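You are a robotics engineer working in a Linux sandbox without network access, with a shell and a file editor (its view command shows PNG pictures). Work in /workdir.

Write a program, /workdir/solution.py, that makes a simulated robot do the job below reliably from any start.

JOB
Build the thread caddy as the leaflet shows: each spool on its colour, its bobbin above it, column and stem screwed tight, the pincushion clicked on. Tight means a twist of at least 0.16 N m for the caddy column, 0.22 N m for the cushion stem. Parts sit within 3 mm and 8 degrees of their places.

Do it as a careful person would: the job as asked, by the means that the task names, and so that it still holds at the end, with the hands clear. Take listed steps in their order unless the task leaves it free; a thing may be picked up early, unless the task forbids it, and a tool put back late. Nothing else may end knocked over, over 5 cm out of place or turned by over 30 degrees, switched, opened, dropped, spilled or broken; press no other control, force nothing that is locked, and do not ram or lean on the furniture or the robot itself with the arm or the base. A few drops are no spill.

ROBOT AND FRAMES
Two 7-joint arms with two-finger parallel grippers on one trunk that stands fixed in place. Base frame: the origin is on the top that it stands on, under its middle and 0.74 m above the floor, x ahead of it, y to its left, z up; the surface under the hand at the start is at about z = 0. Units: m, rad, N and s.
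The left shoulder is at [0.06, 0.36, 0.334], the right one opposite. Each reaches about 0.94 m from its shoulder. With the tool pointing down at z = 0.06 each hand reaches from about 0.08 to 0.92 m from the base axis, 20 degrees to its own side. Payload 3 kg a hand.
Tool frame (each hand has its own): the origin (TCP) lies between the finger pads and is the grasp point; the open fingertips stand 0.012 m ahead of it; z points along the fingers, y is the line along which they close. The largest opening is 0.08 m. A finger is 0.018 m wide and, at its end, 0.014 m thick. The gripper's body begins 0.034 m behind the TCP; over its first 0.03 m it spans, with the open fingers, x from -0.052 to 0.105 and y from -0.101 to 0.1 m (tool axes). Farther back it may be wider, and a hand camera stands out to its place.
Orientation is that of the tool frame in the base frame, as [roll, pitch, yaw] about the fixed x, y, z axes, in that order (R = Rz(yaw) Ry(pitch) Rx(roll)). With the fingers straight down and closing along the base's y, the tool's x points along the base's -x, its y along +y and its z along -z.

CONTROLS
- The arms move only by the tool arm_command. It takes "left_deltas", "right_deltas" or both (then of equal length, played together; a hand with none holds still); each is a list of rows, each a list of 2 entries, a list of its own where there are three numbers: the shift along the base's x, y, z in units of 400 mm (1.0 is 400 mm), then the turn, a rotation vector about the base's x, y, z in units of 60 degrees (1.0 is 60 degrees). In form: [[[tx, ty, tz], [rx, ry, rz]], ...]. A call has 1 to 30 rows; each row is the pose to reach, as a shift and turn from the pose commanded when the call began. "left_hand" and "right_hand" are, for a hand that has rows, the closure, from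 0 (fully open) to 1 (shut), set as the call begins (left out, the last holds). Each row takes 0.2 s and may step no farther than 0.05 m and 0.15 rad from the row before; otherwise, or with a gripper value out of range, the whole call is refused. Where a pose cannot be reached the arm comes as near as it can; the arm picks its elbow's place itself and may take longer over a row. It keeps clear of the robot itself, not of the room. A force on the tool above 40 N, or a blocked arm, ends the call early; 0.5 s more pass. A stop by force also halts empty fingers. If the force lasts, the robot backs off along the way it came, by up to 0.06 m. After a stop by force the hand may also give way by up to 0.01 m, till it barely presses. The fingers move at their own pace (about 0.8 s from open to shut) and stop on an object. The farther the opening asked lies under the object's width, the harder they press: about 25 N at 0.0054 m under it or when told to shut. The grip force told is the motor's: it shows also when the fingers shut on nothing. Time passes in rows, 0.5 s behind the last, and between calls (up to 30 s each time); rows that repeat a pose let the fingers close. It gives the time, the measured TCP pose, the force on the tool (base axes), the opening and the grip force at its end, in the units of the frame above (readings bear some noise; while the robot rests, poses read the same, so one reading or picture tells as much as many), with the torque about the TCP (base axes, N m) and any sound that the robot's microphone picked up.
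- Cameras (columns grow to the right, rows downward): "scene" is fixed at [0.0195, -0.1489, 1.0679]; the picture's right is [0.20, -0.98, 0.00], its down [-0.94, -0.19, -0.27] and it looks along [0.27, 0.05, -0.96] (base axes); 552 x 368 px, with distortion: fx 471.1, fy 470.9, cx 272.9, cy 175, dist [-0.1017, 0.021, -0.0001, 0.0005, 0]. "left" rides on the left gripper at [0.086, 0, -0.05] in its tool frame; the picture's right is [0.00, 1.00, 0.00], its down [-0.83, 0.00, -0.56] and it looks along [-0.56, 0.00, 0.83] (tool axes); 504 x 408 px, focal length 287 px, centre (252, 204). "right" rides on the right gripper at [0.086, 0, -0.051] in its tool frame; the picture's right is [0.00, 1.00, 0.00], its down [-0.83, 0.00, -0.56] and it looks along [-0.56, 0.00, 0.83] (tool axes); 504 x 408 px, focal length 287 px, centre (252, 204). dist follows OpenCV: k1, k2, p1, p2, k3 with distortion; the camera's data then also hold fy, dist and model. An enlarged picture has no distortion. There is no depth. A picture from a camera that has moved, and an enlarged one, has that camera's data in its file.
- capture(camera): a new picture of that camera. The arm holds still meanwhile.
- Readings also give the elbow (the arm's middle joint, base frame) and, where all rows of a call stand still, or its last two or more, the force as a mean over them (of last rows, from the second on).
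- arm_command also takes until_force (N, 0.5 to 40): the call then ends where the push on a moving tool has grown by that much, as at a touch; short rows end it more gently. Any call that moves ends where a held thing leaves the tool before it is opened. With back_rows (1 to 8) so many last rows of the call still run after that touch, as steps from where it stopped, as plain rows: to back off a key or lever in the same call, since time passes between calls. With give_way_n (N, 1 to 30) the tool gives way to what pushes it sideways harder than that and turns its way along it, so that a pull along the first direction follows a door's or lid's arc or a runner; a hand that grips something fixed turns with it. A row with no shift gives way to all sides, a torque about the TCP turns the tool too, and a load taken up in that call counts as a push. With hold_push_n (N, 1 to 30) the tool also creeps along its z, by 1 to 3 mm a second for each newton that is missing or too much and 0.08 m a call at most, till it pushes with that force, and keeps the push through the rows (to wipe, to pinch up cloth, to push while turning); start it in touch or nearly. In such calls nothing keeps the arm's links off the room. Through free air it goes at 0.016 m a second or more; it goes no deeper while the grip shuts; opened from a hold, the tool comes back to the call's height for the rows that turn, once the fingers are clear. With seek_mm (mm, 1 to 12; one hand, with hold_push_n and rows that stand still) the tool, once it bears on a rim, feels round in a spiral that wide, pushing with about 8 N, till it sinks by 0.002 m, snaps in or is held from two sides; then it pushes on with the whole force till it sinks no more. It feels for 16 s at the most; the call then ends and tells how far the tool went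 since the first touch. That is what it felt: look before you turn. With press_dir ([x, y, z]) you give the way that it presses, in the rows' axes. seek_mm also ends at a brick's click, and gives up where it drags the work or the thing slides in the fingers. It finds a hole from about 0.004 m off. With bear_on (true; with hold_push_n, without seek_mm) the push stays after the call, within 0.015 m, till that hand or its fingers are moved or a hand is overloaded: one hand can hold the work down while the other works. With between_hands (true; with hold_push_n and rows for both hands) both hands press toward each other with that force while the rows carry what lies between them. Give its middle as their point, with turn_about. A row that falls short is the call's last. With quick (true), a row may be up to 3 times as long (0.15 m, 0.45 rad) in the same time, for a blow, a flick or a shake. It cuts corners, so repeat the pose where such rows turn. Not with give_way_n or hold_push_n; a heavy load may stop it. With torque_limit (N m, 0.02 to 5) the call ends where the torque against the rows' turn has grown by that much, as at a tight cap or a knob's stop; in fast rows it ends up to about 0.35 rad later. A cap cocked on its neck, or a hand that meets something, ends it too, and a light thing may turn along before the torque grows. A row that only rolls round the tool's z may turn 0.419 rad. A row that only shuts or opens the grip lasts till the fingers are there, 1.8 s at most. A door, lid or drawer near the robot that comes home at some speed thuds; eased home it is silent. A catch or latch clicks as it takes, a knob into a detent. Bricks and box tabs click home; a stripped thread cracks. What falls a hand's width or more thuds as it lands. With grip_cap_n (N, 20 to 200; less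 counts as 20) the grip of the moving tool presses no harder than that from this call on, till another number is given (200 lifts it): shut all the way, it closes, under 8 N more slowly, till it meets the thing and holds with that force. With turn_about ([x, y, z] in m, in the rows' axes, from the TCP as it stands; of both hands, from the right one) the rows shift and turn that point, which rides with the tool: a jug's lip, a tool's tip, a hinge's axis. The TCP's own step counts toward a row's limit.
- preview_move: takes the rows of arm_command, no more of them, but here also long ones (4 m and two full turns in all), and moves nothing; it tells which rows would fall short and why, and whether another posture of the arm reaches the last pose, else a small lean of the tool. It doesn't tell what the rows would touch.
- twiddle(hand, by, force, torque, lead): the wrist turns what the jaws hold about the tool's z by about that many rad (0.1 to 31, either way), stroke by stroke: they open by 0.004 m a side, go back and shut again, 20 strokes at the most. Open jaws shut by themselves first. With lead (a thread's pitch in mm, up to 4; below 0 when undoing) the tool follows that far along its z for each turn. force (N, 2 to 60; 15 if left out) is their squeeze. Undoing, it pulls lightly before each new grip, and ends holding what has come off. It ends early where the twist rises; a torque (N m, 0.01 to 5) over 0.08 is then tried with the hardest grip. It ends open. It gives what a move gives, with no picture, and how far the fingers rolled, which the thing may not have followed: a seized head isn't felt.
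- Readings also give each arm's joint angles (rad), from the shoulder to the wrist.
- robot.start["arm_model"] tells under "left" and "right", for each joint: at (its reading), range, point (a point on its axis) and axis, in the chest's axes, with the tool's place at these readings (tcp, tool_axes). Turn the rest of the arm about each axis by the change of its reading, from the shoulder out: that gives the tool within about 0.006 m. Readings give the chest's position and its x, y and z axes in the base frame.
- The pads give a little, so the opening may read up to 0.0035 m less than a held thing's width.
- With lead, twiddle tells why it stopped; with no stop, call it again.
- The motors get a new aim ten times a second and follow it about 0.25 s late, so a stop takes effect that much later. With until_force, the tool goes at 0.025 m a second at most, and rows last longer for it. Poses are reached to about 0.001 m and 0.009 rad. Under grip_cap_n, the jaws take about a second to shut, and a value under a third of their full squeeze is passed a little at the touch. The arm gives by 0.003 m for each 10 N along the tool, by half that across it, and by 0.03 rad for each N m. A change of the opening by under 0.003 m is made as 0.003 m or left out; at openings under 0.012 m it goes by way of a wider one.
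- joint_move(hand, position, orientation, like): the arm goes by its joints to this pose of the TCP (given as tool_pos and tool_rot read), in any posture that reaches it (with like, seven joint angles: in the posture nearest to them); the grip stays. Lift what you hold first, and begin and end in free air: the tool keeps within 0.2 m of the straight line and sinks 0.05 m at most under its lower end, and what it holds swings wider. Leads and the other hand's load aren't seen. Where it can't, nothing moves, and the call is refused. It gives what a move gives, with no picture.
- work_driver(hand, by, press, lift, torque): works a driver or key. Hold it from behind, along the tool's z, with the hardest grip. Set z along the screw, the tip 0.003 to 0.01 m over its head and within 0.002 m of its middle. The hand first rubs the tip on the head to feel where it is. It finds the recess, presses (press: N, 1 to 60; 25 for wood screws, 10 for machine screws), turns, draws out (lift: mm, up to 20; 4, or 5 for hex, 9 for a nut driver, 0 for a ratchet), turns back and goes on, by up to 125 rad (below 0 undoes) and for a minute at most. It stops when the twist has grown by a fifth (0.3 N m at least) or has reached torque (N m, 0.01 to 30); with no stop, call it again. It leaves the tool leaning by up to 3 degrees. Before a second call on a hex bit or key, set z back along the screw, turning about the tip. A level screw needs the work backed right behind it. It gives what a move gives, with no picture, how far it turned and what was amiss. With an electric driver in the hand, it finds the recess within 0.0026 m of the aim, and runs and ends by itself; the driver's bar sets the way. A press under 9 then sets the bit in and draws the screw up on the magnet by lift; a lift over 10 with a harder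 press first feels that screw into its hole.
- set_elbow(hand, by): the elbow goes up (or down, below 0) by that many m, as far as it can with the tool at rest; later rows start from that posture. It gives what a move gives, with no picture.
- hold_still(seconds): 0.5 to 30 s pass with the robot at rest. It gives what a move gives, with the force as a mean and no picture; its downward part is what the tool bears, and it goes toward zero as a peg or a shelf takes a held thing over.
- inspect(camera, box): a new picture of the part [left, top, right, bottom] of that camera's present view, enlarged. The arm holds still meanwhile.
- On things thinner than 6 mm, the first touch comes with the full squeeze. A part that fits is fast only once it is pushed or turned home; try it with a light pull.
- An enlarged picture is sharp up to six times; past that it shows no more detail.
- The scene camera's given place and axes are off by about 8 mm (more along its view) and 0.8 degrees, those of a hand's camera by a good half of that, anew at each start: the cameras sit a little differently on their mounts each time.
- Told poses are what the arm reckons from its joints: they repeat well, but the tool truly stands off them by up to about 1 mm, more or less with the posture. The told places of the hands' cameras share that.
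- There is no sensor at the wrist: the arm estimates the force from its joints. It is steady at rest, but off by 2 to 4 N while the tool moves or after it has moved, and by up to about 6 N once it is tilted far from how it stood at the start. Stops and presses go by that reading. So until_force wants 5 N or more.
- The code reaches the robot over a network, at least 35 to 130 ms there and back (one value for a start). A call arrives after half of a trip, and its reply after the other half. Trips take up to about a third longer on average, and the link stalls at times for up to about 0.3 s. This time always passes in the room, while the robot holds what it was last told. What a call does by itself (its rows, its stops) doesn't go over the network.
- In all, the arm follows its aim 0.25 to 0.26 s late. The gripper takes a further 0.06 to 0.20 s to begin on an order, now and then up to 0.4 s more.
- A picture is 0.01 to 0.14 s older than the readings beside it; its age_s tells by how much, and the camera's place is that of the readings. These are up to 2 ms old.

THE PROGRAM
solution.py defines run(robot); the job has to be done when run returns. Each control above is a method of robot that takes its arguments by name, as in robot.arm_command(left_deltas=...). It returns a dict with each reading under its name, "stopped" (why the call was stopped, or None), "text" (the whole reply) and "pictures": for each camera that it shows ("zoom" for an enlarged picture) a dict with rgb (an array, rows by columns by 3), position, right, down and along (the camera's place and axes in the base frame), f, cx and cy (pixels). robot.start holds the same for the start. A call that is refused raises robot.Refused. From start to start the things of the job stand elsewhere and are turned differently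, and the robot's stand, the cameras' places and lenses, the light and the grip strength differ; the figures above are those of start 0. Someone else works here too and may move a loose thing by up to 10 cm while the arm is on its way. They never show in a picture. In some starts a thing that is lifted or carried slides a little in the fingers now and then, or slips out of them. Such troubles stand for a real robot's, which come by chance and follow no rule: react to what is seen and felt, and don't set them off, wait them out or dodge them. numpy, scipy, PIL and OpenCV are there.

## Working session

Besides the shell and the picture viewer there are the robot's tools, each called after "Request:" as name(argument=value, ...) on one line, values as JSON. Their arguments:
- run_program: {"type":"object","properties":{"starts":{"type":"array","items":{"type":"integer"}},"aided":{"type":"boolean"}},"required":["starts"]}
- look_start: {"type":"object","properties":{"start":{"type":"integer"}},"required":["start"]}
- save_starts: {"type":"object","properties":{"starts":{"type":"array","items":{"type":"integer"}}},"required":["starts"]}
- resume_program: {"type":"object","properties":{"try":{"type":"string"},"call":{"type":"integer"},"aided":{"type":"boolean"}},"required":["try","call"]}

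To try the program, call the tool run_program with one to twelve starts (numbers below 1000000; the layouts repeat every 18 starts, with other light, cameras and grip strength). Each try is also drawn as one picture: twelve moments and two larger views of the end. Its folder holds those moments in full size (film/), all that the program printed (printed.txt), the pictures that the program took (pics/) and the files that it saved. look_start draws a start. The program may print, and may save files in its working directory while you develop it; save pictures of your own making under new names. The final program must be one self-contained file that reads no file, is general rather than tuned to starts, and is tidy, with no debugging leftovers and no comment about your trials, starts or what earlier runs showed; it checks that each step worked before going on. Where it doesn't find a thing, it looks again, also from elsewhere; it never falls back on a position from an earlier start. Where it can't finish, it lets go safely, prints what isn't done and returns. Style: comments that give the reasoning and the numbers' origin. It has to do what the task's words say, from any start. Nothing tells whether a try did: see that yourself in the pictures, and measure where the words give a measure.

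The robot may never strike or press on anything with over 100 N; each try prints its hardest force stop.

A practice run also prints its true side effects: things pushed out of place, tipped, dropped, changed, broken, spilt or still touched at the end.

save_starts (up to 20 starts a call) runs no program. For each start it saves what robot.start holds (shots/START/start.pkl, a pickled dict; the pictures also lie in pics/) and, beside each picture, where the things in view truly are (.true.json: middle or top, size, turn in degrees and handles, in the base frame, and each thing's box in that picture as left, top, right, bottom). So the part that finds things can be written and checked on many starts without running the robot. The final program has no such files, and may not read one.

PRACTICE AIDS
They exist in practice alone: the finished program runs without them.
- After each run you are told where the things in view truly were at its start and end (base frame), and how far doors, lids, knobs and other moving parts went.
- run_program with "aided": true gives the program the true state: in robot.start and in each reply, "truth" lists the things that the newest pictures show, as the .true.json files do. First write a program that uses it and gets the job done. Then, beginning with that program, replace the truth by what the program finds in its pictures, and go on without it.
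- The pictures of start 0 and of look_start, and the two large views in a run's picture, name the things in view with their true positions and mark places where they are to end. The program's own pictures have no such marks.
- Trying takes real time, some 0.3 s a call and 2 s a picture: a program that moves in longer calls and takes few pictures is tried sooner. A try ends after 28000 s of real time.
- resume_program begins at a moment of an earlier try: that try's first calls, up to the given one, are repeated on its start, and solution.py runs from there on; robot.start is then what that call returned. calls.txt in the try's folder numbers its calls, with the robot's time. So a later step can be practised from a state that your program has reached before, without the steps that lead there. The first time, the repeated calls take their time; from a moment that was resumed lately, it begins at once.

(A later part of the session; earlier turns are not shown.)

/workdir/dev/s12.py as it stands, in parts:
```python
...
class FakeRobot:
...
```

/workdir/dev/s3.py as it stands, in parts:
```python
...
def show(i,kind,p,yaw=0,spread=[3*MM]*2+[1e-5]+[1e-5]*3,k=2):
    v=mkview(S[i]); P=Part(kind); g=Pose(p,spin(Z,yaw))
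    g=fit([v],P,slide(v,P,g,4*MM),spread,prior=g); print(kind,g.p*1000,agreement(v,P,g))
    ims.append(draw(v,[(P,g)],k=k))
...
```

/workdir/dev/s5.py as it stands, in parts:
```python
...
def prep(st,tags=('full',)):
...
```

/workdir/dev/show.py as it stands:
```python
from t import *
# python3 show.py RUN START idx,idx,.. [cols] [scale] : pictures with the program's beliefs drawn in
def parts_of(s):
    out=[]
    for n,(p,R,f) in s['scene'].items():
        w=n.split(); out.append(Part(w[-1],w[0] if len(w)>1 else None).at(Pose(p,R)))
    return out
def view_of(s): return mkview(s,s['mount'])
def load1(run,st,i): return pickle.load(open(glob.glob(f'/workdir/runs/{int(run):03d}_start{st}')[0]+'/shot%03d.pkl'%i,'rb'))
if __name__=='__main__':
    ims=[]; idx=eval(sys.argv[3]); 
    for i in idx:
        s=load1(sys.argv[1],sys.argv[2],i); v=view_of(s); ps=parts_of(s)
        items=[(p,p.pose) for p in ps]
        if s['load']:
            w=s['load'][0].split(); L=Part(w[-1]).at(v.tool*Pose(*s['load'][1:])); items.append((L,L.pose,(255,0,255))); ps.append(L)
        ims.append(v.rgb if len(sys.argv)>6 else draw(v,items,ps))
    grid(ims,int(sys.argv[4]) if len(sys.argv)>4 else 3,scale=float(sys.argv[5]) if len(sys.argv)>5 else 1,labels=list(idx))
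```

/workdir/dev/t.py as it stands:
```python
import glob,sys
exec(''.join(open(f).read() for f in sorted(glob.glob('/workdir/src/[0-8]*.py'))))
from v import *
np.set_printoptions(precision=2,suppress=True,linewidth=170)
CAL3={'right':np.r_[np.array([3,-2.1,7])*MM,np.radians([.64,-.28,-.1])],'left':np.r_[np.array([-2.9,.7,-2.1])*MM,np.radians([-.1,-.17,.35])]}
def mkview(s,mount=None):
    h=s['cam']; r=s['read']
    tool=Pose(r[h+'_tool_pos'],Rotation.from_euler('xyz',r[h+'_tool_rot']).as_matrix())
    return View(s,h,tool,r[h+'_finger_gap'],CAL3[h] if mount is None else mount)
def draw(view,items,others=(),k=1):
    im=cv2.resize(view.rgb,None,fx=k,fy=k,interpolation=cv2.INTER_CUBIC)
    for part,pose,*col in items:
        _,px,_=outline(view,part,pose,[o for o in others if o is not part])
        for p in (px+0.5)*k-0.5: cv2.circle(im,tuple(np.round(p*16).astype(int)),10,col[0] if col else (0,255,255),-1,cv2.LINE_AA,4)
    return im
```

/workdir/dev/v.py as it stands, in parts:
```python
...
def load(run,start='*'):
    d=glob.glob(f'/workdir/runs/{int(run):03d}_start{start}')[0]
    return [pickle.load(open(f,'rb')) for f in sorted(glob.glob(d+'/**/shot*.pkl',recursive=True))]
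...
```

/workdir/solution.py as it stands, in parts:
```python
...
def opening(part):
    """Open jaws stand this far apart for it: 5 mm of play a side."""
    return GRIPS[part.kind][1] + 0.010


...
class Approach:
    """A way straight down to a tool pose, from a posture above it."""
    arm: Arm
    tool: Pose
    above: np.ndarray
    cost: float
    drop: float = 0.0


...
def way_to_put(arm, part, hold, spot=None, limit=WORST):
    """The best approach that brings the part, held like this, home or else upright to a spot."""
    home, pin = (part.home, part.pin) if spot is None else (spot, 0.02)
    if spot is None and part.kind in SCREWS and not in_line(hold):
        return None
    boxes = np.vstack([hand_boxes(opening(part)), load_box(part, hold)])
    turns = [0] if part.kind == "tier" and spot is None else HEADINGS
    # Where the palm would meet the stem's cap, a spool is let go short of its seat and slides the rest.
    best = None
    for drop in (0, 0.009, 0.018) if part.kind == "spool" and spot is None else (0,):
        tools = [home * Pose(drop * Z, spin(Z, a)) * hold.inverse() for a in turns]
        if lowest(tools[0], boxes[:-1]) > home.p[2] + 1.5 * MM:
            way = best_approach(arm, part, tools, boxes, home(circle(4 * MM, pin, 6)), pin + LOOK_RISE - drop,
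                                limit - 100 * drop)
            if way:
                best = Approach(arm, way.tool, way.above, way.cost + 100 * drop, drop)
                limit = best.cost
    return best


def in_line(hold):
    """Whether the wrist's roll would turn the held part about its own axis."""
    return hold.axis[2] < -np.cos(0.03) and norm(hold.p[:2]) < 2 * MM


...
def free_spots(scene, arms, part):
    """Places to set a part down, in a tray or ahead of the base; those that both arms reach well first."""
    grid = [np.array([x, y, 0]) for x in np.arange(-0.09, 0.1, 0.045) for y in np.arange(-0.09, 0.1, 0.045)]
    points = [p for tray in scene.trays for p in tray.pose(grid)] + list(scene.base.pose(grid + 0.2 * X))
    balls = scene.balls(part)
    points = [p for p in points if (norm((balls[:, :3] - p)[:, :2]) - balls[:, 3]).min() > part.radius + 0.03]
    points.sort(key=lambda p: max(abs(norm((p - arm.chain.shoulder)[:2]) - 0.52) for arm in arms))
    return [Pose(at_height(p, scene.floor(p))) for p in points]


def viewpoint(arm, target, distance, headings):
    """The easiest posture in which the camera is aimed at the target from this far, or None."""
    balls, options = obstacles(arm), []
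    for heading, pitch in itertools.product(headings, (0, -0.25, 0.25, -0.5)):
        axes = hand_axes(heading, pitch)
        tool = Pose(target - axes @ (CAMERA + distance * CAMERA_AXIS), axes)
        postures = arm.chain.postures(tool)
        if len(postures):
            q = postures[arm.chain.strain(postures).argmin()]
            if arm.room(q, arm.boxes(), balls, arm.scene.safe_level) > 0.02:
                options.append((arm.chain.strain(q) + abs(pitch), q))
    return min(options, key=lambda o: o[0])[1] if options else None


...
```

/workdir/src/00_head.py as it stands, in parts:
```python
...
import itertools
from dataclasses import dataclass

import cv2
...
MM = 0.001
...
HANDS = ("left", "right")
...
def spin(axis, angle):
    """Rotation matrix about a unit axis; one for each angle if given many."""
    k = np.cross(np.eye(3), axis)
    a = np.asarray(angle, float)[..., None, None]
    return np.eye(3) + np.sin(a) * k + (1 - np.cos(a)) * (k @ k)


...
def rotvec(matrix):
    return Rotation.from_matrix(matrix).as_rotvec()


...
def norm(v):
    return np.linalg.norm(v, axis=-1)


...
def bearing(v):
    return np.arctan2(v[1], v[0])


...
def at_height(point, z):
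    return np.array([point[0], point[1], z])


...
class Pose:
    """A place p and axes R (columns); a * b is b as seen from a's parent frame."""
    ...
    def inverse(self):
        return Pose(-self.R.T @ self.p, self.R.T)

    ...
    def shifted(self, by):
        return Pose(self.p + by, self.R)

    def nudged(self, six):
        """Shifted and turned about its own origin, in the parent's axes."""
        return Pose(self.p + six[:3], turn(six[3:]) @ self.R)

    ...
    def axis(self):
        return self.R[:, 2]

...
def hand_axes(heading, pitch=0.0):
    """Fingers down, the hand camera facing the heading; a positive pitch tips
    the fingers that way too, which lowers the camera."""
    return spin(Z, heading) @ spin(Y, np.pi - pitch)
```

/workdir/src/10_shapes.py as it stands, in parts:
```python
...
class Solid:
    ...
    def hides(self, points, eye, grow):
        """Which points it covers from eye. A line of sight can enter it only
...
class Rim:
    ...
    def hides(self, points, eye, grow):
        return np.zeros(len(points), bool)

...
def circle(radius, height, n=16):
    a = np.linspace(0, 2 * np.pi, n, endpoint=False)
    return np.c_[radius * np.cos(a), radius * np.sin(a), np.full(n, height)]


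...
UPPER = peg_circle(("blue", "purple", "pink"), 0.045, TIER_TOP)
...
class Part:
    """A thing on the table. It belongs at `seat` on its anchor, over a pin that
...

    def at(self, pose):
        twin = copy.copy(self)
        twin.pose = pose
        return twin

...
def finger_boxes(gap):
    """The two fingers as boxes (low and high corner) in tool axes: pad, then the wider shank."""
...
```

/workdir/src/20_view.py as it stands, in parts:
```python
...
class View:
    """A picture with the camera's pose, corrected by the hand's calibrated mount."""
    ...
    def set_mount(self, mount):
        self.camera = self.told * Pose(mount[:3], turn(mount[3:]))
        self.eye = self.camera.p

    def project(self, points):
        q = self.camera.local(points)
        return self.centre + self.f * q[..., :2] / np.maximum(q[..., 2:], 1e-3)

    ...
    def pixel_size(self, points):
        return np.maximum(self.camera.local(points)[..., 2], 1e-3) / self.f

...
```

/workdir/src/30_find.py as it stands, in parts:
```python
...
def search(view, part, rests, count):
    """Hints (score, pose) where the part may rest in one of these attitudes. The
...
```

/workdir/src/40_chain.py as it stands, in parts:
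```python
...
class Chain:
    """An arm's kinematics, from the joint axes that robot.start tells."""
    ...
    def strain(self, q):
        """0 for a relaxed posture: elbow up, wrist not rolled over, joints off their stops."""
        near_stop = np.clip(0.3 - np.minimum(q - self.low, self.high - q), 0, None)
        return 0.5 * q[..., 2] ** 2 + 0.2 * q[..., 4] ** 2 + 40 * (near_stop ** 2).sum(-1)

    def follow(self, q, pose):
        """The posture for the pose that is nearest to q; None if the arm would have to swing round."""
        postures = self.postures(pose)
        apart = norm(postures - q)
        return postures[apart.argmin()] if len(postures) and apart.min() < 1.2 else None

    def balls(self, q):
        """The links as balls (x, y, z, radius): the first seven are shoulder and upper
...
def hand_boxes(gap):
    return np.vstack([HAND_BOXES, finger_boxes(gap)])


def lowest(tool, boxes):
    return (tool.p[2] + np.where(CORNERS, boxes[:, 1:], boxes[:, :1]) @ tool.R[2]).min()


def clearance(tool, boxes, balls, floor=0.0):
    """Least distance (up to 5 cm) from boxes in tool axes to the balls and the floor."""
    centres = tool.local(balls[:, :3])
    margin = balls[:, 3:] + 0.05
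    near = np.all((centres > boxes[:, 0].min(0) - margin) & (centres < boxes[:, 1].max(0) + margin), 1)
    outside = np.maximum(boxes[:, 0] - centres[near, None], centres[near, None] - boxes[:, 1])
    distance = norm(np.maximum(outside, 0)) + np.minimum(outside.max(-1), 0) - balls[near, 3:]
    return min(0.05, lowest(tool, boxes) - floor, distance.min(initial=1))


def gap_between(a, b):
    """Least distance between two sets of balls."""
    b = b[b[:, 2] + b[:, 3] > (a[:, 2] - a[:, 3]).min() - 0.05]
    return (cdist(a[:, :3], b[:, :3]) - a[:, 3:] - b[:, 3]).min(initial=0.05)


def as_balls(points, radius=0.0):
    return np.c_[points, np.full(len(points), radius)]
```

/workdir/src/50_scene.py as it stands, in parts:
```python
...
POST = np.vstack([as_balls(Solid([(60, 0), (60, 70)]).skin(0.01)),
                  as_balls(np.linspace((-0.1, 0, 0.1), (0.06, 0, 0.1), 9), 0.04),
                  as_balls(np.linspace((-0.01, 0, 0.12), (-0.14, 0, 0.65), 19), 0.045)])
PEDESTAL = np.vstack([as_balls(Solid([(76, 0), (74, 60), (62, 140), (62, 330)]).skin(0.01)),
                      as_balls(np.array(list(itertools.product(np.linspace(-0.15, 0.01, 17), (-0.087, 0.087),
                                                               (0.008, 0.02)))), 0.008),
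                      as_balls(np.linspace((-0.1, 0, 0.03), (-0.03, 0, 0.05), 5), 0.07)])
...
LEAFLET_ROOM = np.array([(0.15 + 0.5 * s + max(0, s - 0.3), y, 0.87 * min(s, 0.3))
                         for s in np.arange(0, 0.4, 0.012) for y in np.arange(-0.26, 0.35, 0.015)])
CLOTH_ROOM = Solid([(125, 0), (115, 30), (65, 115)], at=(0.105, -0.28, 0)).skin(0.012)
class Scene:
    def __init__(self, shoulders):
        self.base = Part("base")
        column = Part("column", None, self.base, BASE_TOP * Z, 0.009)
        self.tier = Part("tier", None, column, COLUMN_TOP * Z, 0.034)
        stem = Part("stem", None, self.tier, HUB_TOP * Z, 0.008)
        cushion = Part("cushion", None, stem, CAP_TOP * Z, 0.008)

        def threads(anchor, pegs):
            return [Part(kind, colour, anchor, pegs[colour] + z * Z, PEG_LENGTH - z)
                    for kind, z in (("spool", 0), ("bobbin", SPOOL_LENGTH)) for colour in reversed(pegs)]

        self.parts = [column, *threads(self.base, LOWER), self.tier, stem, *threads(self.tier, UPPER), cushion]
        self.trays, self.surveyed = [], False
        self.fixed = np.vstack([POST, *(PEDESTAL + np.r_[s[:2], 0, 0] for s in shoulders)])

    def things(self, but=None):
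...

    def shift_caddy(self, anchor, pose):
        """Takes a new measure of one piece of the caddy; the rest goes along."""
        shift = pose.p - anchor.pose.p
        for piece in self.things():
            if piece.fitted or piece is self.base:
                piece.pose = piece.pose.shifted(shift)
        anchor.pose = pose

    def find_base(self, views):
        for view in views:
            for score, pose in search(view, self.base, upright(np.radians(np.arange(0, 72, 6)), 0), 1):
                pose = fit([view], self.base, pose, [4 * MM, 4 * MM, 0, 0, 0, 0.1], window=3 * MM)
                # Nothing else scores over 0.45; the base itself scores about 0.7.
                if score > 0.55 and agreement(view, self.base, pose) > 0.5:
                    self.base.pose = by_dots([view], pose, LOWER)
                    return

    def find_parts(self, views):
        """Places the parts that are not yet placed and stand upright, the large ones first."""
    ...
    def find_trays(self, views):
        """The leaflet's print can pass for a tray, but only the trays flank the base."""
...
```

```bash
cd /workdir/dev; cat > orc.py <<'EOF'
from s12 import *
import re,collections
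O=pickle.load(open('/workdir/runs/014_start3/oracle.pkl','rb')); rb=FakeRobot(3); C={h:Chain(rb.start,h) for h in HANDS}
res=collections.defaultdict(list)
for o in O:
    m=re.search(r'\(row (\d+): ([^;]*);',o['text'])
    ch=C[o['hand']]; oc=C['left' if o['hand']=='right' else 'right']
    k=int(m.group(1))-1 if m else 29; why=m.group(2) if m else 'none'
    q=o['q']; 
    for p in o['poses'][:k+1]:
        q2=ch.follow(q,Pose(*p))
        if q2 is None: break
        q=q2
    pose=Pose(*o['poses'][k]); links=ch.balls(q); boxes=hand_boxes(o['gap'])
    def cl(balls,own=False): return (round(1000*clearance(pose,boxes,balls,-1)),round(1000*gap_between(links[7:] if not own else links[-3:],balls)))
    other=np.vstack([oc.balls(o['oq']),PEDESTAL+np.r_[oc.shoulder[:2],0,0]]); own=np.vstack([links[:7],PEDESTAL+np.r_[ch.shoulder[:2],0,0]])
    res[why].append((o['name'],k,q2 is not None,'oth',cl(other),'own',cl(own,True),'post',cl(POST),'z',round(pose.p[2],2),'p',round(float(np.arcsin(-pose.R[2,0])),1),'d',round(norm((pose.p-ch.shoulder)[:2]),2),'low',round(1000*lowest(pose,boxes)),round(1000*(links[:,2]-links[:,3]).min())))
for w,a in res.items():
    print('==',w,len(a))
    for r in a[:28]: print(' ',*r)
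EOF
python3 orc.py
```

```text
== the arm would meet the robot's body 106
  other 21 True oth (-2, 10) own (50, 50) post (50, 50) z 0.06 p 0.0 d 0.64 low 48 105
  other 23 True oth (12, -10) own (50, 50) post (50, 50) z 0.06 p -0.4 d 0.66 low 45 97
  other 25 True oth (13, 50) own (50, 50) post (50, 50) z 0.02 p -1.1 d 0.66 low -1 15
  other 24 True oth (26, -16) own (50, 50) post (50, 50) z 0.06 p 0.4 d 0.71 low 45 97
  other 25 True oth (11, 19) own (50, 50) post (50, 50) z 0.02 p 0.8 d 0.72 low -18 40
  other 23 True oth (7, -23) own (50, 50) post (50, 50) z 0.02 p 0.4 d 0.69 low 10 62
  other 22 True oth (15, 50) own (50, 50) post (50, 50) z 0.02 p 1.1 d 0.74 low -49 15
  other 20 True oth (21, -25) own (50, 50) post (50, 50) z 0.12 p 0.8 d 0.75 low 77 135
  other 24 False oth (22, 50) own (50, 50) post (50, 50) z 0.06 p 1.1 d 0.73 low -14 125
  other 18 True oth (-20, -21) own (50, 50) post (50, 50) z 0.12 p 0.4 d 0.75 low 105 157
  other 23 True oth (19, -33) own (50, 50) post (50, 42) z 0.02 p 0.4 d 0.75 low 10 62
  other 25 True oth (15, 25) own (50, 50) post (50, 50) z 0.02 p 0.8 d 0.71 low -18 40
  other 18 True oth (18, 22) own (50, 50) post (50, 50) z 0.02 p 0.0 d 0.71 low 13 70
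  other 23 True oth (15, 50) own (50, 50) post (50, 50) z 0.06 p -1.1 d 0.75 low 34 50
  own 18 False oth (50, 50) own (35, 50) post (50, 50) z 0.12 p -0.4 d 0.21 low 105 157
  own 19 False oth (50, 50) own (-29, 50) post (50, 50) z 0.2 p -0.4 d 0.19 low 185 237
  own 19 False oth (50, 50) own (31, 50) post (50, 50) z 0.06 p -0.4 d 0.2 low 45 97
  own 21 False oth (50, 50) own (-12, 50) post (50, 50) z 0.02 p 0.0 d 0.17 low 13 70
  own 23 False oth (50, 50) own (20, 50) post (50, 50) z 0.06 p -0.8 d 0.15 low 45 75
  own 23 False oth (50, 50) own (-11, 50) post (50, 50) z 0.2 p 1.1 d 0.14 low 126 190
  own 22 True oth (50, 50) own (36, 50) post (50, 38) z 0.12 p 0.8 d 0.15 low 77 135
  own 17 False oth (50, 50) own (12, 50) post (50, -50) z 0.12 p 0.4 d 0.21 low 105 157
  own 22 True oth (50, 50) own (19, 50) post (50, -29) z 0.02 p 0.8 d 0.15 low -18 40
  own 20 False oth (50, 50) own (-25, 50) post (50, -44) z 0.2 p 0.4 d 0.18 low 185 237
  own 15 True oth (50, 50) own (50, 50) post (50, -41) z 0.12 p 1.1 d 0.24 low 46 110
  own 18 False oth (50, 50) own (39, 50) post (50, 21) z 0.06 p 0.4 d 0.21 low 45 97
  own 25 True oth (50, 50) own (7, 50) post (50, 50) z 0.02 p -1.1 d 0.12 low -1 15
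  own 23 True oth (50, 50) own (19, 50) post (50, 50) z 0.06 p -1.1 d 0.14 low 34 50
== the arm would meet the other arm 23
  other 25 True oth (-12, 49) own (50, 50) post (50, 50) z 0.2 p -1.1 d 0.67 low 174 190
  other 21 True oth (-10, 30) own (50, 50) post (50, 50) z 0.2 p -0.4 d 0.63 low 185 237
  other 26 True oth (8, 4) own (50, 50) post (50, 50) z 0.06 p -0.8 d 0.7 low 45 75
  other 21 True oth (-9, -8) own (50, 50) post (50, 50) z 0.12 p 0.0 d 0.65 low 108 165
  other 25 True oth (23, 29) own (50, 50) post (50, 50) z 0.02 p 0.4 d 0.68 low 10 62
  other 24 True oth (6, -36) own (50, 50) post (50, 50) z 0.12 p 0.4 d 0.71 low 105 157
  other 25 True oth (43, 10) own (50, 50) post (50, 50) z 0.12 p 0.8 d 0.66 low 77 135
  other 22 True oth (10, -30) own (50, 50) post (50, 50) z 0.12 p 0.4 d 0.69 low 105 157
  other 22 True oth (-24, -3) own (50, 50) post (50, 50) z 0.2 p 0.4 d 0.7 low 185 237
  other 23 True oth (-39, -21) own (50, 50) post (50, 50) z 0.2 p 0.4 d 0.74 low 185 237
  other 24 True oth (-2, 10) own (50, 50) post (50, 50) z 0.2 p 0.8 d 0.69 low 157 215
  other 19 True oth (-7, -42) own (50, 50) post (50, 8) z 0.06 p 0.0 d 0.71 low 48 105
  other 20 True oth (27, 16) own (50, 50) post (50, 50) z 0.06 p 0.8 d 0.72 low 17 75
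  other 23 True oth (-3, -57) own (50, 50) post (50, 50) z 0.12 p -0.4 d 0.71 low 105 157
  other 23 False oth (-5, 50) own (50, 50) post (50, 50) z 0.2 p -1.1 d 0.67 low 174 219
  other 19 True oth (32, 50) own (50, 50) post (50, 50) z 0.06 p 0.4 d 0.62 low 45 97
  other 22 True oth (-18, 17) own (50, 50) post (50, 50) z 0.2 p -0.8 d 0.7 low 185 215
  other 20 True oth (25, 50) own (50, 50) post (50, 50) z 0.02 p 0.4 d 0.63 low 10 62
  other 20 True oth (-54, 9) own (50, 50) post (50, 50) z 0.2 p 0.4 d 0.74 low 185 237
  other 17 True oth (25, 50) own (50, 50) post (50, 50) z 0.06 p 0.8 d 0.76 low 17 75
  other 15 True oth (-21, 35) own (50, 50) post (50, 43) z 0.2 p 0.0 d 0.72 low 188 245
  other 19 True oth (-7, 50) own (50, 50) post (50, 50) z 0.2 p -0.8 d 0.69 low 185 215
  other 15 True oth (38, 38) own (50, 50) post (50, 50) z 0.12 p 0.0 d 0.74 low 108 165
== the arm is stretched 16
  other 3 False oth (50, 50) own (50, 50) post (50, 50) z 0.12 p 0.9 d 0.62 low 65 196
  other 14 False oth (50, 50) own (50, 50) post (50, 50) z 0.12 p 0.8 d 0.64 low 77 135
  other 25 False oth (-2, 20) own (50, 50) post (50, 50) z 0.2 p 0.8 d 0.69 low 157 215
  other 4 False oth (50, 50) own (50, 50) post (50, 50) z 0.03 p 1.1 d 0.77 low -49 97
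  other 1 False oth (50, 50) own (50, 50) post (50, 50) z 0.25 p -0.3 d 0.77 low 237 269
  other 3 False oth (50, 50) own (50, 50) post (50, 50) z 0.16 p -0.3 d 0.77 low 149 250
  other 3 False oth (50, 50) own (50, 50) post (50, 50) z 0.16 p -0.9 d 0.77 low 149 232
  other 12 False oth (50, 50) own (50, 50) post (50, 50) z 0.12 p 0.8 d 0.64 low 77 135
  other 3 False oth (50, 50) own (50, 50) post (50, 50) z 0.16 p 0.9 d 0.62 low 112 232
  other 4 False oth (50, 50) own (50, 50) post (50, 50) z 0.03 p 1.1 d 0.62 low -49 97
  other 4 False oth (50, 50) own (50, 50) post (50, 50) z 0.03 p 1.1 d 0.62 low -49 97
  other 0 False oth (50, 50) own (50, 50) post (50, 50) z 0.28 p -0.2 d 0.77 low 270 269
  other 0 False oth (50, 50) own (50, 50) post (50, 50) z 0.31 p -0.2 d 0.77 low 298 269
  other 1 False oth (50, 50) own (50, 50) post (50, 50) z 0.23 p -0.3 d 0.77 low 212 269
  other 1 False oth (50, 50) own (50, 50) post (50, 50) z 0.23 p -0.4 d 0.77 low 213 269
  other 4 False oth (50, 50) own (50, 50) post (50, 50) z 0.06 p -1.1 d 0.77 low 34 124
== joint 2, 5 at its end (1 is at the shoulder) 1
  other 4 False oth (50, 50) own (50, 50) post (50, 50) z 0.03 p -1.1 d 0.62 low -1 175
== joint 4 at its end (1 is at the shoulder) 17
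  own 16 False oth (50, 50) own (40, 50) post (50, 50) z 0.06 p 0.0 d 0.23 low 48 105
  own 20 False oth (50, 50) own (13, 50) post (50, 50) z 0.02 p -0.4 d 0.18 low 10 62
  own 18 False oth (50, 50) own (28, 50) post (50, 50) z 0.06 p -0.4 d 0.2 low 45 97
  own 15 False oth (50, 50) own (14, 50) post (50, 50) z 0.2 p 0.0 d 0.24 low 188 245
  own 20 True oth (50, 50) own (31, 50) post (50, 37) z 0.02 p -0.4 d 0.18 low 10 62
  own 26 False oth (50, 50) own (-3, 50) post (50, 50) z 0.2 p -0.8 d 0.11 low 185 215
  own 14 False oth (50, 50) own (50, 50) post (50, 50) z 0.12 p 0.0 d 0.25 low 108 165
  own 14 False oth (50, 50) own (50, 50) post (50, 50) z 0.12 p 0.0 d 0.25 low 108 165
  own 16 False oth (50, 50) own (50, 50) post (50, 50) z 0.06 p 0.0 d 0.22 low 48 217
  own 19 False oth (50, 50) own (50, 50) post (50, 50) z 0.06 p 0.4 d 0.2 low 45 97
  own 19 False oth (50, 50) own (50, 50) post (50, 50) z 0.06 p 0.4 d 0.2 low 45 97
  own 23 True oth (50, 50) own (26, 50) post (50, 3) z 0.12 p -0.8 d 0.14 low 105 135
  own 18 False oth (50, 50) own (50, 50) post (50, 50) z 0.06 p 0.4 d 0.2 low 45 97
  own 25 True oth (50, 50) own (28, 50) post (50, 50) z 0.06 p 0.8 d 0.11 low 17 75
  post 22 False oth (50, 50) own (45, 50) post (50, 50) z 0.2 p -0.8 d 0.33 low 185 215
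  post 28 True oth (50, 50) own (50, 41) post (-28, 28) z 0.12 p -1.1 d 0.35 low 94 110
  post 27 False oth (50, 50) own (38, 50) post (42, 50) z 0.2 p -1.1 d 0.33 low 174 190
== joint 2, 4 at its end (1 is at the shoulder) 5
  own 18 False oth (50, 50) own (-3, 50) post (50, 24) z 0.2 p 0.8 d 0.2 low 157 181
  own 20 False oth (50, 50) own (-11, 47) post (50, 50) z 0.2 p -0.4 d 0.17 low 185 237
  own 23 False oth (50, 50) own (-2, 48) post (50, 50) z 0.2 p 0.4 d 0.15 low 185 237
  own 15 False oth (50, 50) own (3, 50) post (50, 50) z 0.2 p 0.0 d 0.24 low 188 245
  own 20 False oth (50, 50) own (44, 50) post (50, 50) z 0.12 p -0.4 d 0.17 low 105 157
== none 9
  post 29 True oth (50, 50) own (50, 50) post (-42, -17) z 0.06 p 0.4 d 0.42 low 45 97
  post 29 True oth (50, 50) own (50, 50) post (-10, -5) z 0.2 p 0.0 d 0.38 low 188 245
  post 29 False oth (50, 50) own (50, 50) post (-21, 50) z 0.2 p 0.4 d 0.3 low 185 237
  post 29 True oth (50, 50) own (50, 50) post (-23, -12) z 0.02 p 0.8 d 0.39 low -18 40
  post 29 True oth (50, 50) own (50, 50) post (-58, -4) z 0.12 p 0.0 d 0.31 low 108 165
  post 29 True oth (50, 50) own (50, 50) post (-2, 28) z 0.12 p -1.1 d 0.37 low 94 110
  post 29 True oth (50, 50) own (50, 50) post (-10, 36) z 0.12 p -1.1 d 0.38 low 94 110
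  post 29 True oth (50, 50) own (50, 50) post (-28, -3) z 0.12 p 0.0 d 0.41 low 108 165
  post 29 False oth (50, 50) own (50, 50) post (-6, 50) z 0.2 p -0.4 d 0.39 low 185 237
== joint 2, 6 at its end (1 is at the shoulder) 1
  other 20 False oth (21, 50) own (50, 50) post (50, 50) z 0.02 p 1.1 d 0.69 low -49 2
== joint 4, 7 at its end (1 is at the shoulder) 2
  own 27 False oth (50, 50) own (-24, 29) post (50, 50) z 0.2 p 0.8 d 0.09 low 157 215
  own 20 False oth (50, 50) own (50, 50) post (50, 50) z 0.06 p 0.4 d 0.18 low 45 97
```

```bash
cd /workdir
python3 - <<'EOF'
p='src/50_scene.py'; s=open(p).read()
s=s.replace('''        self.fixed = np.vstack([POST, *(PEDESTAL + np.r_[s[:2], 0, 0] for s in shoulders)])
''','''        self.fixed = POST
''').replace("def __init__(self, shoulders):","def __init__(self):")
old=s[s.index('    def shift_caddy'):s.index('    def find_base')]
s=s.replace(old,'''    def move_caddy(self, piece, pose):
        """Takes a new measure of one piece of the caddy; the rest goes along."""
        change = pose * piece.pose.inverse()
        for part in self.things():
            if part.fitted or part is self.base:
                part.pose = change * part.pose

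''')
open(p,'w').write(s)
p='src/10_shapes.py'; s=open(p).read()
s=s.replace('''    def at(self, pose):''','''    def apart(self, a, b):
        """How far apart two of its poses are; a turn about its own axis counts only if it has pegs."""
        points = self.skin if len(self.solids) > 1 else np.outer((0, self.length), Z)
        return norm(a(points) - b(points)).max()

    def at(self, pose):''')
open(p,'w').write(s)
EOF
cat > src/60_arm.py <<'EOF'
# ---------------------------------------------------------------- moving an arm

class Setback(Exception):
    """A step did not work out; the table is looked over and the step planned anew."""


CAMERA, CAMERA_AXIS = np.array([0.086, 0, -0.05]), np.array([-0.56, 0, 0.83])  # in tool axes
# Out to its own side and high up, where it is in no picture and in nobody's way.
PARKED = np.array([-1.2, -0.3, 0, 2.2, 0, 1.24, -0.8])
TOUCH = 7  # N; the force reading is off by up to 4 N while the arm moves
ROBOT_GAP = 0.022  # the robot itself lets no row come nearer to its own parts than about this


class Space:
    """What an arm has to keep clear of: the things on the table, and the robot with its other arm."""

    def __init__(self, arm, other_posture=PARKED, but=None):
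        self.chain, self.things = arm.chain, arm.scene.balls(but)
        pedestals = [PEDESTAL + np.r_[a.chain.shoulder[:2], 0, 0] for a in (arm, arm.other)]
        hand = [*arm.other.chain.pose(other_posture)((0.02, 0, -0.07)), 0.115]
        self.robot = np.vstack([*pedestals, arm.other.chain.balls(other_posture), hand])

    def room(self, q, boxes, floor=-1.0):
        """A posture's least clearances from the things and from the robot."""
        tool, links = self.chain.pose(q), self.chain.balls(q)
        things = min(clearance(tool, boxes, self.things, floor), gap_between(links[7:], self.things),
                     (links[:, 2] - links[:, 3]).min())
        robot = min(clearance(tool, boxes, np.vstack([self.robot, links[:7]])), gap_between(links[7:], self.robot))
        return np.array([things, robot - ROBOT_GAP])


class Arm:
    def __init__(self, robot, hand, readings, scene):
        self.robot, self.hand, self.readings, self.scene = robot, hand, readings, scene
        self.chain = Chain(robot.start, hand)
        self.other = None
        self.mount = np.zeros(6)
        self.first_tool = self.tool
        self.load = self.hold = None  # the held part, and its pose in tool axes
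        self.aim = self.tool  # the pose last commanded, from which rows count
        self.shunned = []  # tool poses that it set out for without success

    def call(self, control, **arguments):
        try:
            reply = getattr(self.robot, control)(**arguments)
        except self.robot.Refused as refusal:
            raise Setback(f"{control} was refused: {refusal}") from None
        self.readings.update(reply)
        return reply

    def read(self, name):
        return np.array(self.readings[f"{self.hand}_{name}"], float)

    @property
    def tool(self):
        return Pose(self.read("tool_pos"), Rotation.from_euler("xyz", self.read("tool_rot")).as_matrix())

    @property
    def q(self):
        return self.read("joint angles")

    @property
    def gap(self):
        return float(self.read("finger_gap"))

    def boxes(self):
        """The hand and its load."""
        boxes = hand_boxes(self.gap)
        return boxes if self.load is None else np.vstack([boxes, load_box(self.load, self.hold)])

    # ---- short, straight moves

    def rows(self, poses, **options):
        """Goes through the poses in one call. Tells whether it reached the last."""
        rows = [[((pose.p - self.aim.p) / 0.4).tolist(), (rotvec(pose.R @ self.aim.R.T) / (np.pi / 3)).tolist()]
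                for pose in poses]
        stopped = self.call("arm_command", **{f"{self.hand}_deltas": rows}, **options)["stopped"]
        reached = not stopped and norm(poses[-1].p - self.tool.p) < 4 * MM
        self.aim = poses[-1] if reached else self.tool
        return reached

    def line(self, pose, step):
        way = np.r_[pose.p - self.aim.p, rotvec(pose.R @ self.aim.R.T)]
        n = int(np.clip(np.ceil(max(norm(way[:3]) / step, norm(way[3:]) / 0.08)), 1, 30))
        return [self.aim.nudged(k / n * way) for k in range(1, n + 1)]

    def move(self, pose):
        if not self.rows(self.line(pose, 0.025)):
            raise Setback(f"the {self.hand} hand did not get through")

    def settle(self, pose):
        """A move ends within a millimetre; the joints' friction decides where. Another try may do better."""
        for _ in range(4):
            self.move(pose)
            if norm((pose.p - self.tool.p)[:2]) < 0.5 * MM:
                break
            self.aim = Pose(0.5 * (self.aim.p + self.tool.p), self.aim.R)

    def feel(self, pose, step=0.005):
        """Goes down toward the pose until it touches something; gives the height that is left."""
        self.rows(self.line(pose, step), until_force=TOUCH)
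        return self.tool.p[2] - pose.p[2]

    def rise(self, level):
        """Straight up, until the hand and its load are above the level or the arm is at its end."""
        missing = level - lowest(self.aim, self.boxes())
        if missing > 2 * MM:
            self.rows(self.line(self.aim.shifted(missing * Z), 0.025))

    def set_gap(self, gap):
        self.rows([self.aim], **{f"{self.hand}_hand": float(np.clip(1 - gap / 0.08, 0, 1))})

    # ---- long moves

    def routes(self, goal):
        """Ways through joint space, the direct one first, then ever higher, then roundabout ones."""
        start = self.q
        yield [start, goal]
        for rise in (0.04, 0.08, 0.14, 0.22):
            ends = [self.chain.follow(q, self.chain.pose(q).shifted(rise * Z)) for q in (start, goal)]
            ends = [q if up is None else up for q, up in zip((start, goal), ends)]
            yield [start, *ends, goal]
        dice = np.random.default_rng(0)
        for spread in np.linspace(0.1, 1.0, 400):
            first, last = ends if dice.random() < 0.5 else (start, goal)
            via = first + dice.random() * (last - first) + spread * dice.normal(size=7)
            yield [start, first, np.clip(via, self.chain.low + 0.1, self.chain.high - 0.1), last, goal]

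    def travel(self, goal):
        """Goes to a posture by a way that is clear of everything known."""
        self.rise(self.scene.safe_level + 0.02)
        space, boxes = Space(self, self.other.q), self.boxes()

        def room(q):
            return space.room(q, boxes, self.scene.safe_level)

        margin = np.min([(0.018, 0.01), room(self.q) - 2 * MM, room(goal) - 2 * MM], 0)
        for route in self.routes(goal):
            if all(np.all(room(q) > margin) for q in divide(route, 0.04)):
                # Short hops keep the robot's own path close to the checked one.
                for q in divide(route, 0.8):
                    self.hop(q)
                return
        raise Setback(f"no free way for the {self.hand} arm")

    def hop(self, q):
        pose = self.chain.pose(q)
        try:
            stopped = self.call("joint_move", hand=self.hand, position=pose.p.tolist(), like=q.tolist(),
                                orientation=Rotation.from_matrix(pose.R).as_euler("xyz").tolist())["stopped"]
            self.aim = self.tool if stopped else pose
        except Setback:
            # joint_move keeps a hand's width from the robot's own parts; rows may come nearer.
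            poses = [self.chain.pose(between) for between in divide([self.q, q], 0.025)]
            stopped = not all(self.rows(poses[i:i + 30]) for i in range(0, len(poses), 30))
        if stopped:
            raise Setback(f"the {self.hand} arm did not get through")

    def park(self):
        if np.abs(self.q - PARKED).max() > 0.2:
            self.travel(PARKED)

    # ---- the hand's camera

    def view_from(self, tool):
        """The camera at this tool pose, for telling what it would show; the picture in it is the first one."""
        view = View(self.robot.start["pictures"][self.hand], self.hand, tool, self.gap, np.zeros(6))
        view.told = tool * self.first_tool.inverse() * view.told
        view.set_mount(self.mount)
        return view

    def look(self, points=None):
        """The whole picture, or one enlarged round these points."""
        if points is None:
            picture = self.call("capture", camera=self.hand)["pictures"][self.hand]
        else:
            view = self.view_from(self.tool)
            low, high = (np.clip(end(view.project(points), 0), 0, view.size) for end in (np.min, np.max))
            # Pixels finer than 0.16 mm would only show how the parts differ from their models.
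            least = max(1 / 6, 0.16 * MM / view.pixel_size(points).min())
            half = view.size / 2 * min(1, max(least, *(high - low + 12) / view.size))
            centre = np.clip((low + high) / 2, half, view.size - half)
            box = np.round(np.r_[centre - half, centre + half]).astype(int).tolist()
            picture = self.call("inspect", camera=self.hand, box=box)["pictures"]["zoom"]
        return View(picture, self.hand, self.tool, self.gap, self.mount)


def divide(route, step):
    """Postures along a route, at most `step` rad apart; the light last joint may turn thrice as far."""
    for a, b in zip(route, route[1:]):
        n = int(np.ceil(np.abs((b - a) / [1, 1, 1, 1, 1.5, 1.5, 3]).max() / step - 1e-6))
        yield from (a + (b - a) * k / n for k in range(1, n + 1))


def load_box(part, hold):
    points = hold(part.skin)
    return np.array([[points.min(0), points.max(0)]])


EOF
python3 - <<'EOF'
p='/workdir/src/40_chain.py'; s=open(p).read()
s=s.replace("def clearance(tool, boxes, balls, floor=0.0):","def clearance(tool, boxes, balls, floor=-1.0):")
s=s.replace("(up to 5 cm)","(up to 5 cm)")
open(p,'w').write(s)
EOF
```

```text
(no output)
```

```bash
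cd /workdir; cat > src/70_plan.py <<'EOF'
# ---------------------------------------------------------------- choosing grips

HEADINGS = np.radians(np.arange(0, 360, 10))
TILTS = (0, -0.25, 0.25, -0.5, 0.5, -0.8, 0.8, -1.05, 1.05)  # of the fingers against the part's axis
# Costs: 1 stands for 8 mm of room beside the hand. A transfer under EASY is taken
# as it is; an approach over WORST is not worth its risk.
EASY, WORST = 4.0, 6.0
LOOK_RISE = 0.025  # from this far over its pin a held spool no longer hides the pin's tip
# N m to tighten with: a quarter more than the task asks, for the wrist's estimate is rough.
SCREWS = {"column": 0.20, "stem": 0.28}
# The TCP's height on a part, and its width there. The pads reach from 12 mm ahead of
# the TCP to 7 mm behind it. The tier is taken by a peg: the palm does not fit between them.
GRIPS = {"spool": (0.045, 0.029), "bobbin": (0.015, 0.0205), "column": (0.091, 0.031),
         "stem": (0.078, 0.048), "cushion": (0.017, 0.049), "tier": (0.071, 0.005)}


def opening(part):
    """Open jaws stand this far apart for it: 5 mm of play a side."""
    return GRIPS[part.kind][1] + 0.010


@dataclass
class Approach:
    """A way straight down to a tool pose, from a posture above it."""
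    arm: Arm
    tool: Pose
    hold: Pose  # the part in tool axes
    above: np.ndarray
    cost: float
    drop: float = 0.0  # how far over its seat the part is let go


@dataclass
class Transfer:
    """One arm takes a part and puts it on a spot of the table, or else where it belongs."""
    part: Part
    take: Approach
    put: Approach
    spot: Pose = None

    @property
    def cost(self):
        return self.take.cost + self.put.cost


@contextmanager
def supposing(poses):
    """For planning: as if these parts stood at these poses, or (None) were gone."""
    real = {part: part.pose for part in poses}
    for part, pose in poses.items():
        part.pose = pose
    try:
        yield
    finally:
        for part, pose in real.items():
            part.pose = pose


def room_above(tool, boxes, balls):
    """The least clearance on the way down to the tool pose."""
    balls = balls[balls[:, 2] + balls[:, 3] > lowest(tool, boxes) - 2 * MM]
    return min(clearance(tool.shifted(rise * Z), boxes, balls) for rise in np.arange(0, 0.13, 0.012))


def best_approach(arm, part, options, watched, watch_from, limit):
    """The cheapest of the options (tool pose, hold) to come down to with open jaws, or
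    None. Costs are for little room, a tilted hand, a strained arm, likeness to a try that
    failed, and watched points that the camera can't see when it is watch_from higher."""
    scene, chain, boxes = arm.scene, arm.chain, hand_boxes(opening(part))
    space, others = Space(arm, but=part), scene.near(watched[0], part)
    near = space.things[norm((space.things[:, :3] - watched[0])[:, :2]) < 0.3]
    near = near[near[:, 2] + near[:, 3] > lowest(options[0][0], boxes) - 2 * MM]
    rated = []
    for tool, hold in options:
        pitch = np.pi - tool.lean
        cost = 1.25 * pitch ** 2 + 0.25 * (pitch > 0.1) + 2 * sum(
            norm(tool.p - t.p) < 0.03 and norm(rotvec(tool.R @ t.R.T)) < 0.6 for t in arm.shunned)
        if cost < limit and (room := clearance(tool, boxes, near)) > 2 * MM:
            postures = chain.postures(tool)
            if len(postures):
                rated.append((cost + 0.008 / room + chain.strain(postures).min(), cost, tool, hold, postures))
    best = None
    for at_least, cost, tool, hold, postures in sorted(rated, key=lambda r: r[0]):
        if at_least >= limit or (room := room_above(tool, boxes, near)) < 2 * MM:
            continue
        eye = tool(CAMERA) + watch_from * Z
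        cost += 0.008 / room + 2 * np.any([o.hides(watched, eye, o.pose, MM) for o in others] or [False], 0).mean()
        loaded = np.vstack([boxes, load_box(part, hold)])
        starts = (tool.shifted(rise * Z) for rise in np.arange(watch_from, 0.3, 0.015) if cost < limit)
        start = next((s for s in starts if clearance(s, loaded, near, scene.safe_level) > 0.021), None)
        for q in postures[np.argsort(chain.strain(postures))[:32:8]] if start else ():
            above = chain.follow(q, start)
            if above is None:
                continue
            things, robot = np.minimum(space.room(q, boxes[:5]), space.room(above, loaded))
            total = cost + max(chain.strain(q), chain.strain(above)) + 30 * (0.05 - ROBOT_GAP - robot)
            if things > 2 * MM and robot > 0 and total < limit:
                best, limit = Approach(arm, tool, hold, above, total), total
                break
    return best


def grips(part, tilt):
    """Sets of options (tool pose, hold) that close square to the part's axis, each with
    a cost. Within a set the part sits alike in the fingers."""
    def options(pose, point):
        if pose.lean < 0.1:
            attitudes = [(heading, tilt) for heading in HEADINGS]
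        else:
            attitudes = [(bearing(pose.axis), tilt - pose.lean), (bearing(-pose.axis), tilt + pose.lean)]
        tools = [Pose(pose(point), hand_axes(*a)) for a in attitudes if abs(a[1]) < 1.1]
        tools = [t.shifted(max(0, floor + 3 * MM - lowest(t, finger_boxes(0))) * Z) for t in tools]
        return [(tool, tool.inverse() * pose) for tool in tools]

    floor, height = part.pose(part.skin)[:, 2].min(), GRIPS[part.kind][0]
    if part.kind == "tier":
        return [(0, [option]) for at in UPPER.values() for option in options(part.pose, at_height(at, height))[::3]]
    heights = [(0, height)]
    if part.kind == "bobbin":
        # The fingertips' lowest corner stays 3 mm over its underside; more if the palm has to clear the spools.
        tip = 0.012 * np.cos(tilt) + 0.009 * abs(np.sin(tilt))
        heights = [(0, tip + 3 * MM), (0.8, tip + 5.5 * MM), (2, tip + 7.5 * MM)]
    poses = [part.pose]
    if part.colour:  # spools and bobbins are alike at both ends
        poses.append(part.pose * Pose(part.length * Z, spin(X, np.pi)))
    return [(cost, found) for pose in poses for cost, h in heights if (found := options(pose, h * Z))]


def ways_to_take(arms, part, tilts=TILTS):
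    """The best approach of each arm for each way of holding the part, the cheapest first."""
    ways, watched = [], part.pose(circle(part.radius, part.face, 8))
    for arm, tilt in itertools.product(arms, tilts):
        for cost, options in grips(part, tilt):
            if way := best_approach(arm, part, options, watched, 0.05, WORST - cost):
                ways.append(replace(way, cost=way.cost + cost))
    return sorted(ways, key=lambda way: way.cost)


def way_to_put(arm, part, hold, spot=None, limit=WORST):
    """The best approach that brings the part, held like this, home or else upright to a spot."""
    home, pin = (part.home, part.pin) if spot is None else (spot, 0.02)
    if spot is None and part.kind in SCREWS and not in_line(hold):
        return None
    turns = [0] if part.kind == "tier" and spot is None else HEADINGS
    # Where the palm would meet the stem's cap, a spool is let go short of its seat and slides the rest.
    best = None
    for drop in (0, 0.009, 0.018) if part.kind == "spool" and spot is None else (0,):
        options = [(home * Pose(drop * Z, spin(Z, a)) * hold.inverse(), hold) for a in turns]
        if lowest(options[0][0], hand_boxes(0)) > home.p[2] + MM:
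            watched = home(circle(4 * MM, pin, 6))
            if way := best_approach(arm, part, options, watched, pin + LOOK_RISE - drop, limit - 100 * drop):
                best = replace(way, cost=way.cost + 100 * drop, drop=drop)
                limit = best.cost
    return best


def in_line(hold):
    """Whether the wrist's roll would turn the held part about its own axis."""
    return hold.axis[2] < -np.cos(0.03) and norm(hold.p[:2]) < 1.8 * MM


def best_transfer(part, takes, spot=None, limit=2 * WORST):
    best = None
    for take in takes:
        if put := take.cost < limit and way_to_put(take.arm, part, take.hold, spot, min(WORST, limit - take.cost)):
            best = Transfer(part, take, put, spot)
            limit = best.cost
    return best


def free_spots(arms, part):
    """Places to set a part down, in a tray or ahead of the base; those that both arms reach well first."""
    scene = arms[0].scene
    grid = np.array([(x, y, 0) for x in np.arange(-2, 3) * 0.045 for y in np.arange(-2, 3) * 0.045])
    points = np.vstack([*(tray.pose(grid) for tray in scene.trays), scene.base.pose(grid + 0.2 * X)])
    balls = np.vstack([scene.balls(part), Space(arms[0]).robot])
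    balls = balls[balls[:, 2] - balls[:, 3] < 0.25]

    def awkward(point):
        room = (norm((balls[:, :3] - point)[:, :2]) - balls[:, 3]).min() - part.radius
        reach = max(abs(norm((point - arm.chain.shoulder)[:2]) - 0.52) for arm in arms)
        return reach + 0.003 / room if room > 0.025 else np.inf

    return [Pose(at_height(p, scene.floor(p))) for p in sorted(points, key=awkward) if awkward(p) < np.inf]


def plan(arms, part):
    """The next transfer toward fitting the part: to its place if that is easy, else
    by way of a better spot, else a neighbour that is in the way goes aside first."""
    best = best_transfer(part, ways_to_take(arms, part, TILTS[:3]), limit=2.0)
    if best:
        return best
    takes = ways_to_take(arms, part)
    best = best_transfer(part, takes)
    if best and best.cost < EASY:
        return best
    limit = best.cost - 1 if best else np.inf
    for spot in free_spots(arms, part)[:6] if takes else ():
        if first := best_transfer(part, takes, spot, limit - 1):
            with supposing({part: spot}):
                if best_transfer(part, ways_to_take(arms, part, TILTS[:5]), limit=min(WORST, limit - first.cost)):
                    return first
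    return clearing(arms, part, takes[0].cost - 1.5 if takes else WORST) or best


def clearing(arms, part, limit):
    """A transfer that takes a loose neighbour out of the way of an approach cheaper than the limit."""
    loose = [p for p in arms[0].scene.near(part.pose.p, part) if p.anchor and not p.fitted]
    with supposing(dict.fromkeys(loose)):
        takes = ways_to_take(arms, part)
    if not takes or takes[0].cost >= limit:
        return None
    room = {p: room_above(takes[0].tool, hand_boxes(opening(part)), as_balls(p.pose(p.skin))) for p in loose}
    for neighbour in sorted((p for p in loose if room[p] < 0.008), key=room.get):
        ways = ways_to_take(arms, neighbour)
        for spot in [s for s in free_spots(arms, neighbour) if norm(s.p - part.pose.p) > 0.16][:4]:
            if transfer := best_transfer(neighbour, ways, spot):
                return transfer
    return None


def viewpoint(arm, target, distance, headings):
    """The easiest posture in which the camera is aimed at the target from this far, or None."""
    space, options = Space(arm), []
    for heading, pitch in itertools.product(headings, (0, -0.25, 0.25, -0.5)):
        axes = hand_axes(heading, pitch)
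        postures = arm.chain.postures(Pose(target - axes @ (CAMERA + distance * CAMERA_AXIS), axes))
        if len(postures):
            q = postures[arm.chain.strain(postures).argmin()]
            if space.room(q, arm.boxes(), arm.scene.safe_level).min() > 0.02:
                options.append((arm.chain.strain(q) + abs(pitch), q))
    return min(options, key=lambda o: o[0])[1] if options else None


EOF
python3 - <<'EOF'
p='/workdir/src/00_head.py'; s=open(p).read()
s=s.replace("from dataclasses import dataclass\n","from contextlib import contextmanager\nfrom dataclasses import dataclass, replace\n")
open(p,'w').write(s)
EOF
cat > dev/s12.py <<'EOF'
from s5 import *
import os
class FakeRobot:
    def __init__(s,st): s.start=pickle.load(open(f'/workdir/shots/{st%18}/start.pkl','rb'))
def world(st):
    rb=FakeRobot(st); rd=dict(rb.start)
    sc=Scene(); arms=[Arm(rb,h,rd,sc) for h in HANDS]; arms[0].other,arms[1].other=arms[1],arms[0]
    for h in HANDS: rd[h+'_joint angles']=PARKED
    st_files=sorted(glob.glob(f'/workdir/runs/*_start{st}/state.pkl'))
    if st_files and not os.path.exists(f'../tmp/scene{st}.pkl'):
        D=pickle.load(open(st_files[-1],'rb')); d=([D['parts'][p.name][:2] if p.name in D['parts'] else None for p in (sc.base,*sc.parts)],D['trays'])
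    else:
      try: d=pickle.load(open(f'../tmp/scene{st}.pkl','rb'))
      except FileNotFoundError:
        S,V,B,out=prep(st); sc.base.pose=B.pose; sc.find_trays(V); sc.find_parts(V)
        d=([(p.pose.p,p.pose.R) if p.pose else None for p in (sc.base,*sc.parts)],[(t.pose.p,t.pose.R) for t in sc.trays],sc.fixed); pickle.dump(d,open(f'../tmp/scene{st}.pkl','wb'))
    for p,x in zip((sc.base,*sc.parts),d[0]): p.pose=x and Pose(*x)
    sc.trays=[Part('tray').at(Pose(*x)) for x in d[1]]
    if len(sc.trays)==2: sc.fixed=np.vstack([POST,as_balls(sc.trays[0].pose(LEAFLET_ROOM),3*MM),as_balls(sc.trays[1].pose(CLOTH_ROOM),3*MM)])
    sc.surveyed=True
    return sc,arms
def desc(w): 
    return f"{w.arm.hand[0]} {w.cost:.2f} hd {np.degrees(bearing(-w.tool.R[:,0])):4.0f} p {np.arcsin(-w.tool.R[2,0]):.2f} d{w.drop*1000:.0f}"
if __name__=='__main__':
  for st in map(int,sys.argv[1:]):
    sc,arms=world(st); print('START',st,sc.base.pose.p,len(sc.trays),len(sc.balls())); t0=time.time()
    for part in sc.parts:
        t=time.time(); line=f'{part.name:14}'; hard=False
        if part.pose is not None:
            line+=f'{part.pose.p[:2]}'
            for k in range(6):
                T=plan(arms,part)
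                if T is None: line+=' FAIL'; hard=True; break
                hard|=T.cost>4 or T.spot is not None
                line+=f' | {T.part.name if T.part is not part else ""} {desc(T.take)} > {desc(T.put)}'
                if T.spot is None: break
                line+=f' to {T.spot.p[:2]}'; T.part.pose=T.spot
        else: line+=' MISSING'; hard=True
        if hard or os.environ.get('ALL'): print(line,f'{time.time()-t:.1f}s',flush=True)
        part.pose=part.home; part.fitted=True
    print('total %.0fs'%(time.time()-t0),flush=True)
EOF
cd dev; export OMP_NUM_THREADS=1; (ALL=1 python3 s12.py 0 > ../tmp/p0.txt 2>&1 &  python3 s12.py 7 > ../tmp/p7.txt 2>&1; wait); cat ../tmp/p0.txt ../tmp/p7.txt
```

```text
Still running in the background as job /tmp/bash_jobs.1000/5ce48e967ed2 (pid 3371).
```

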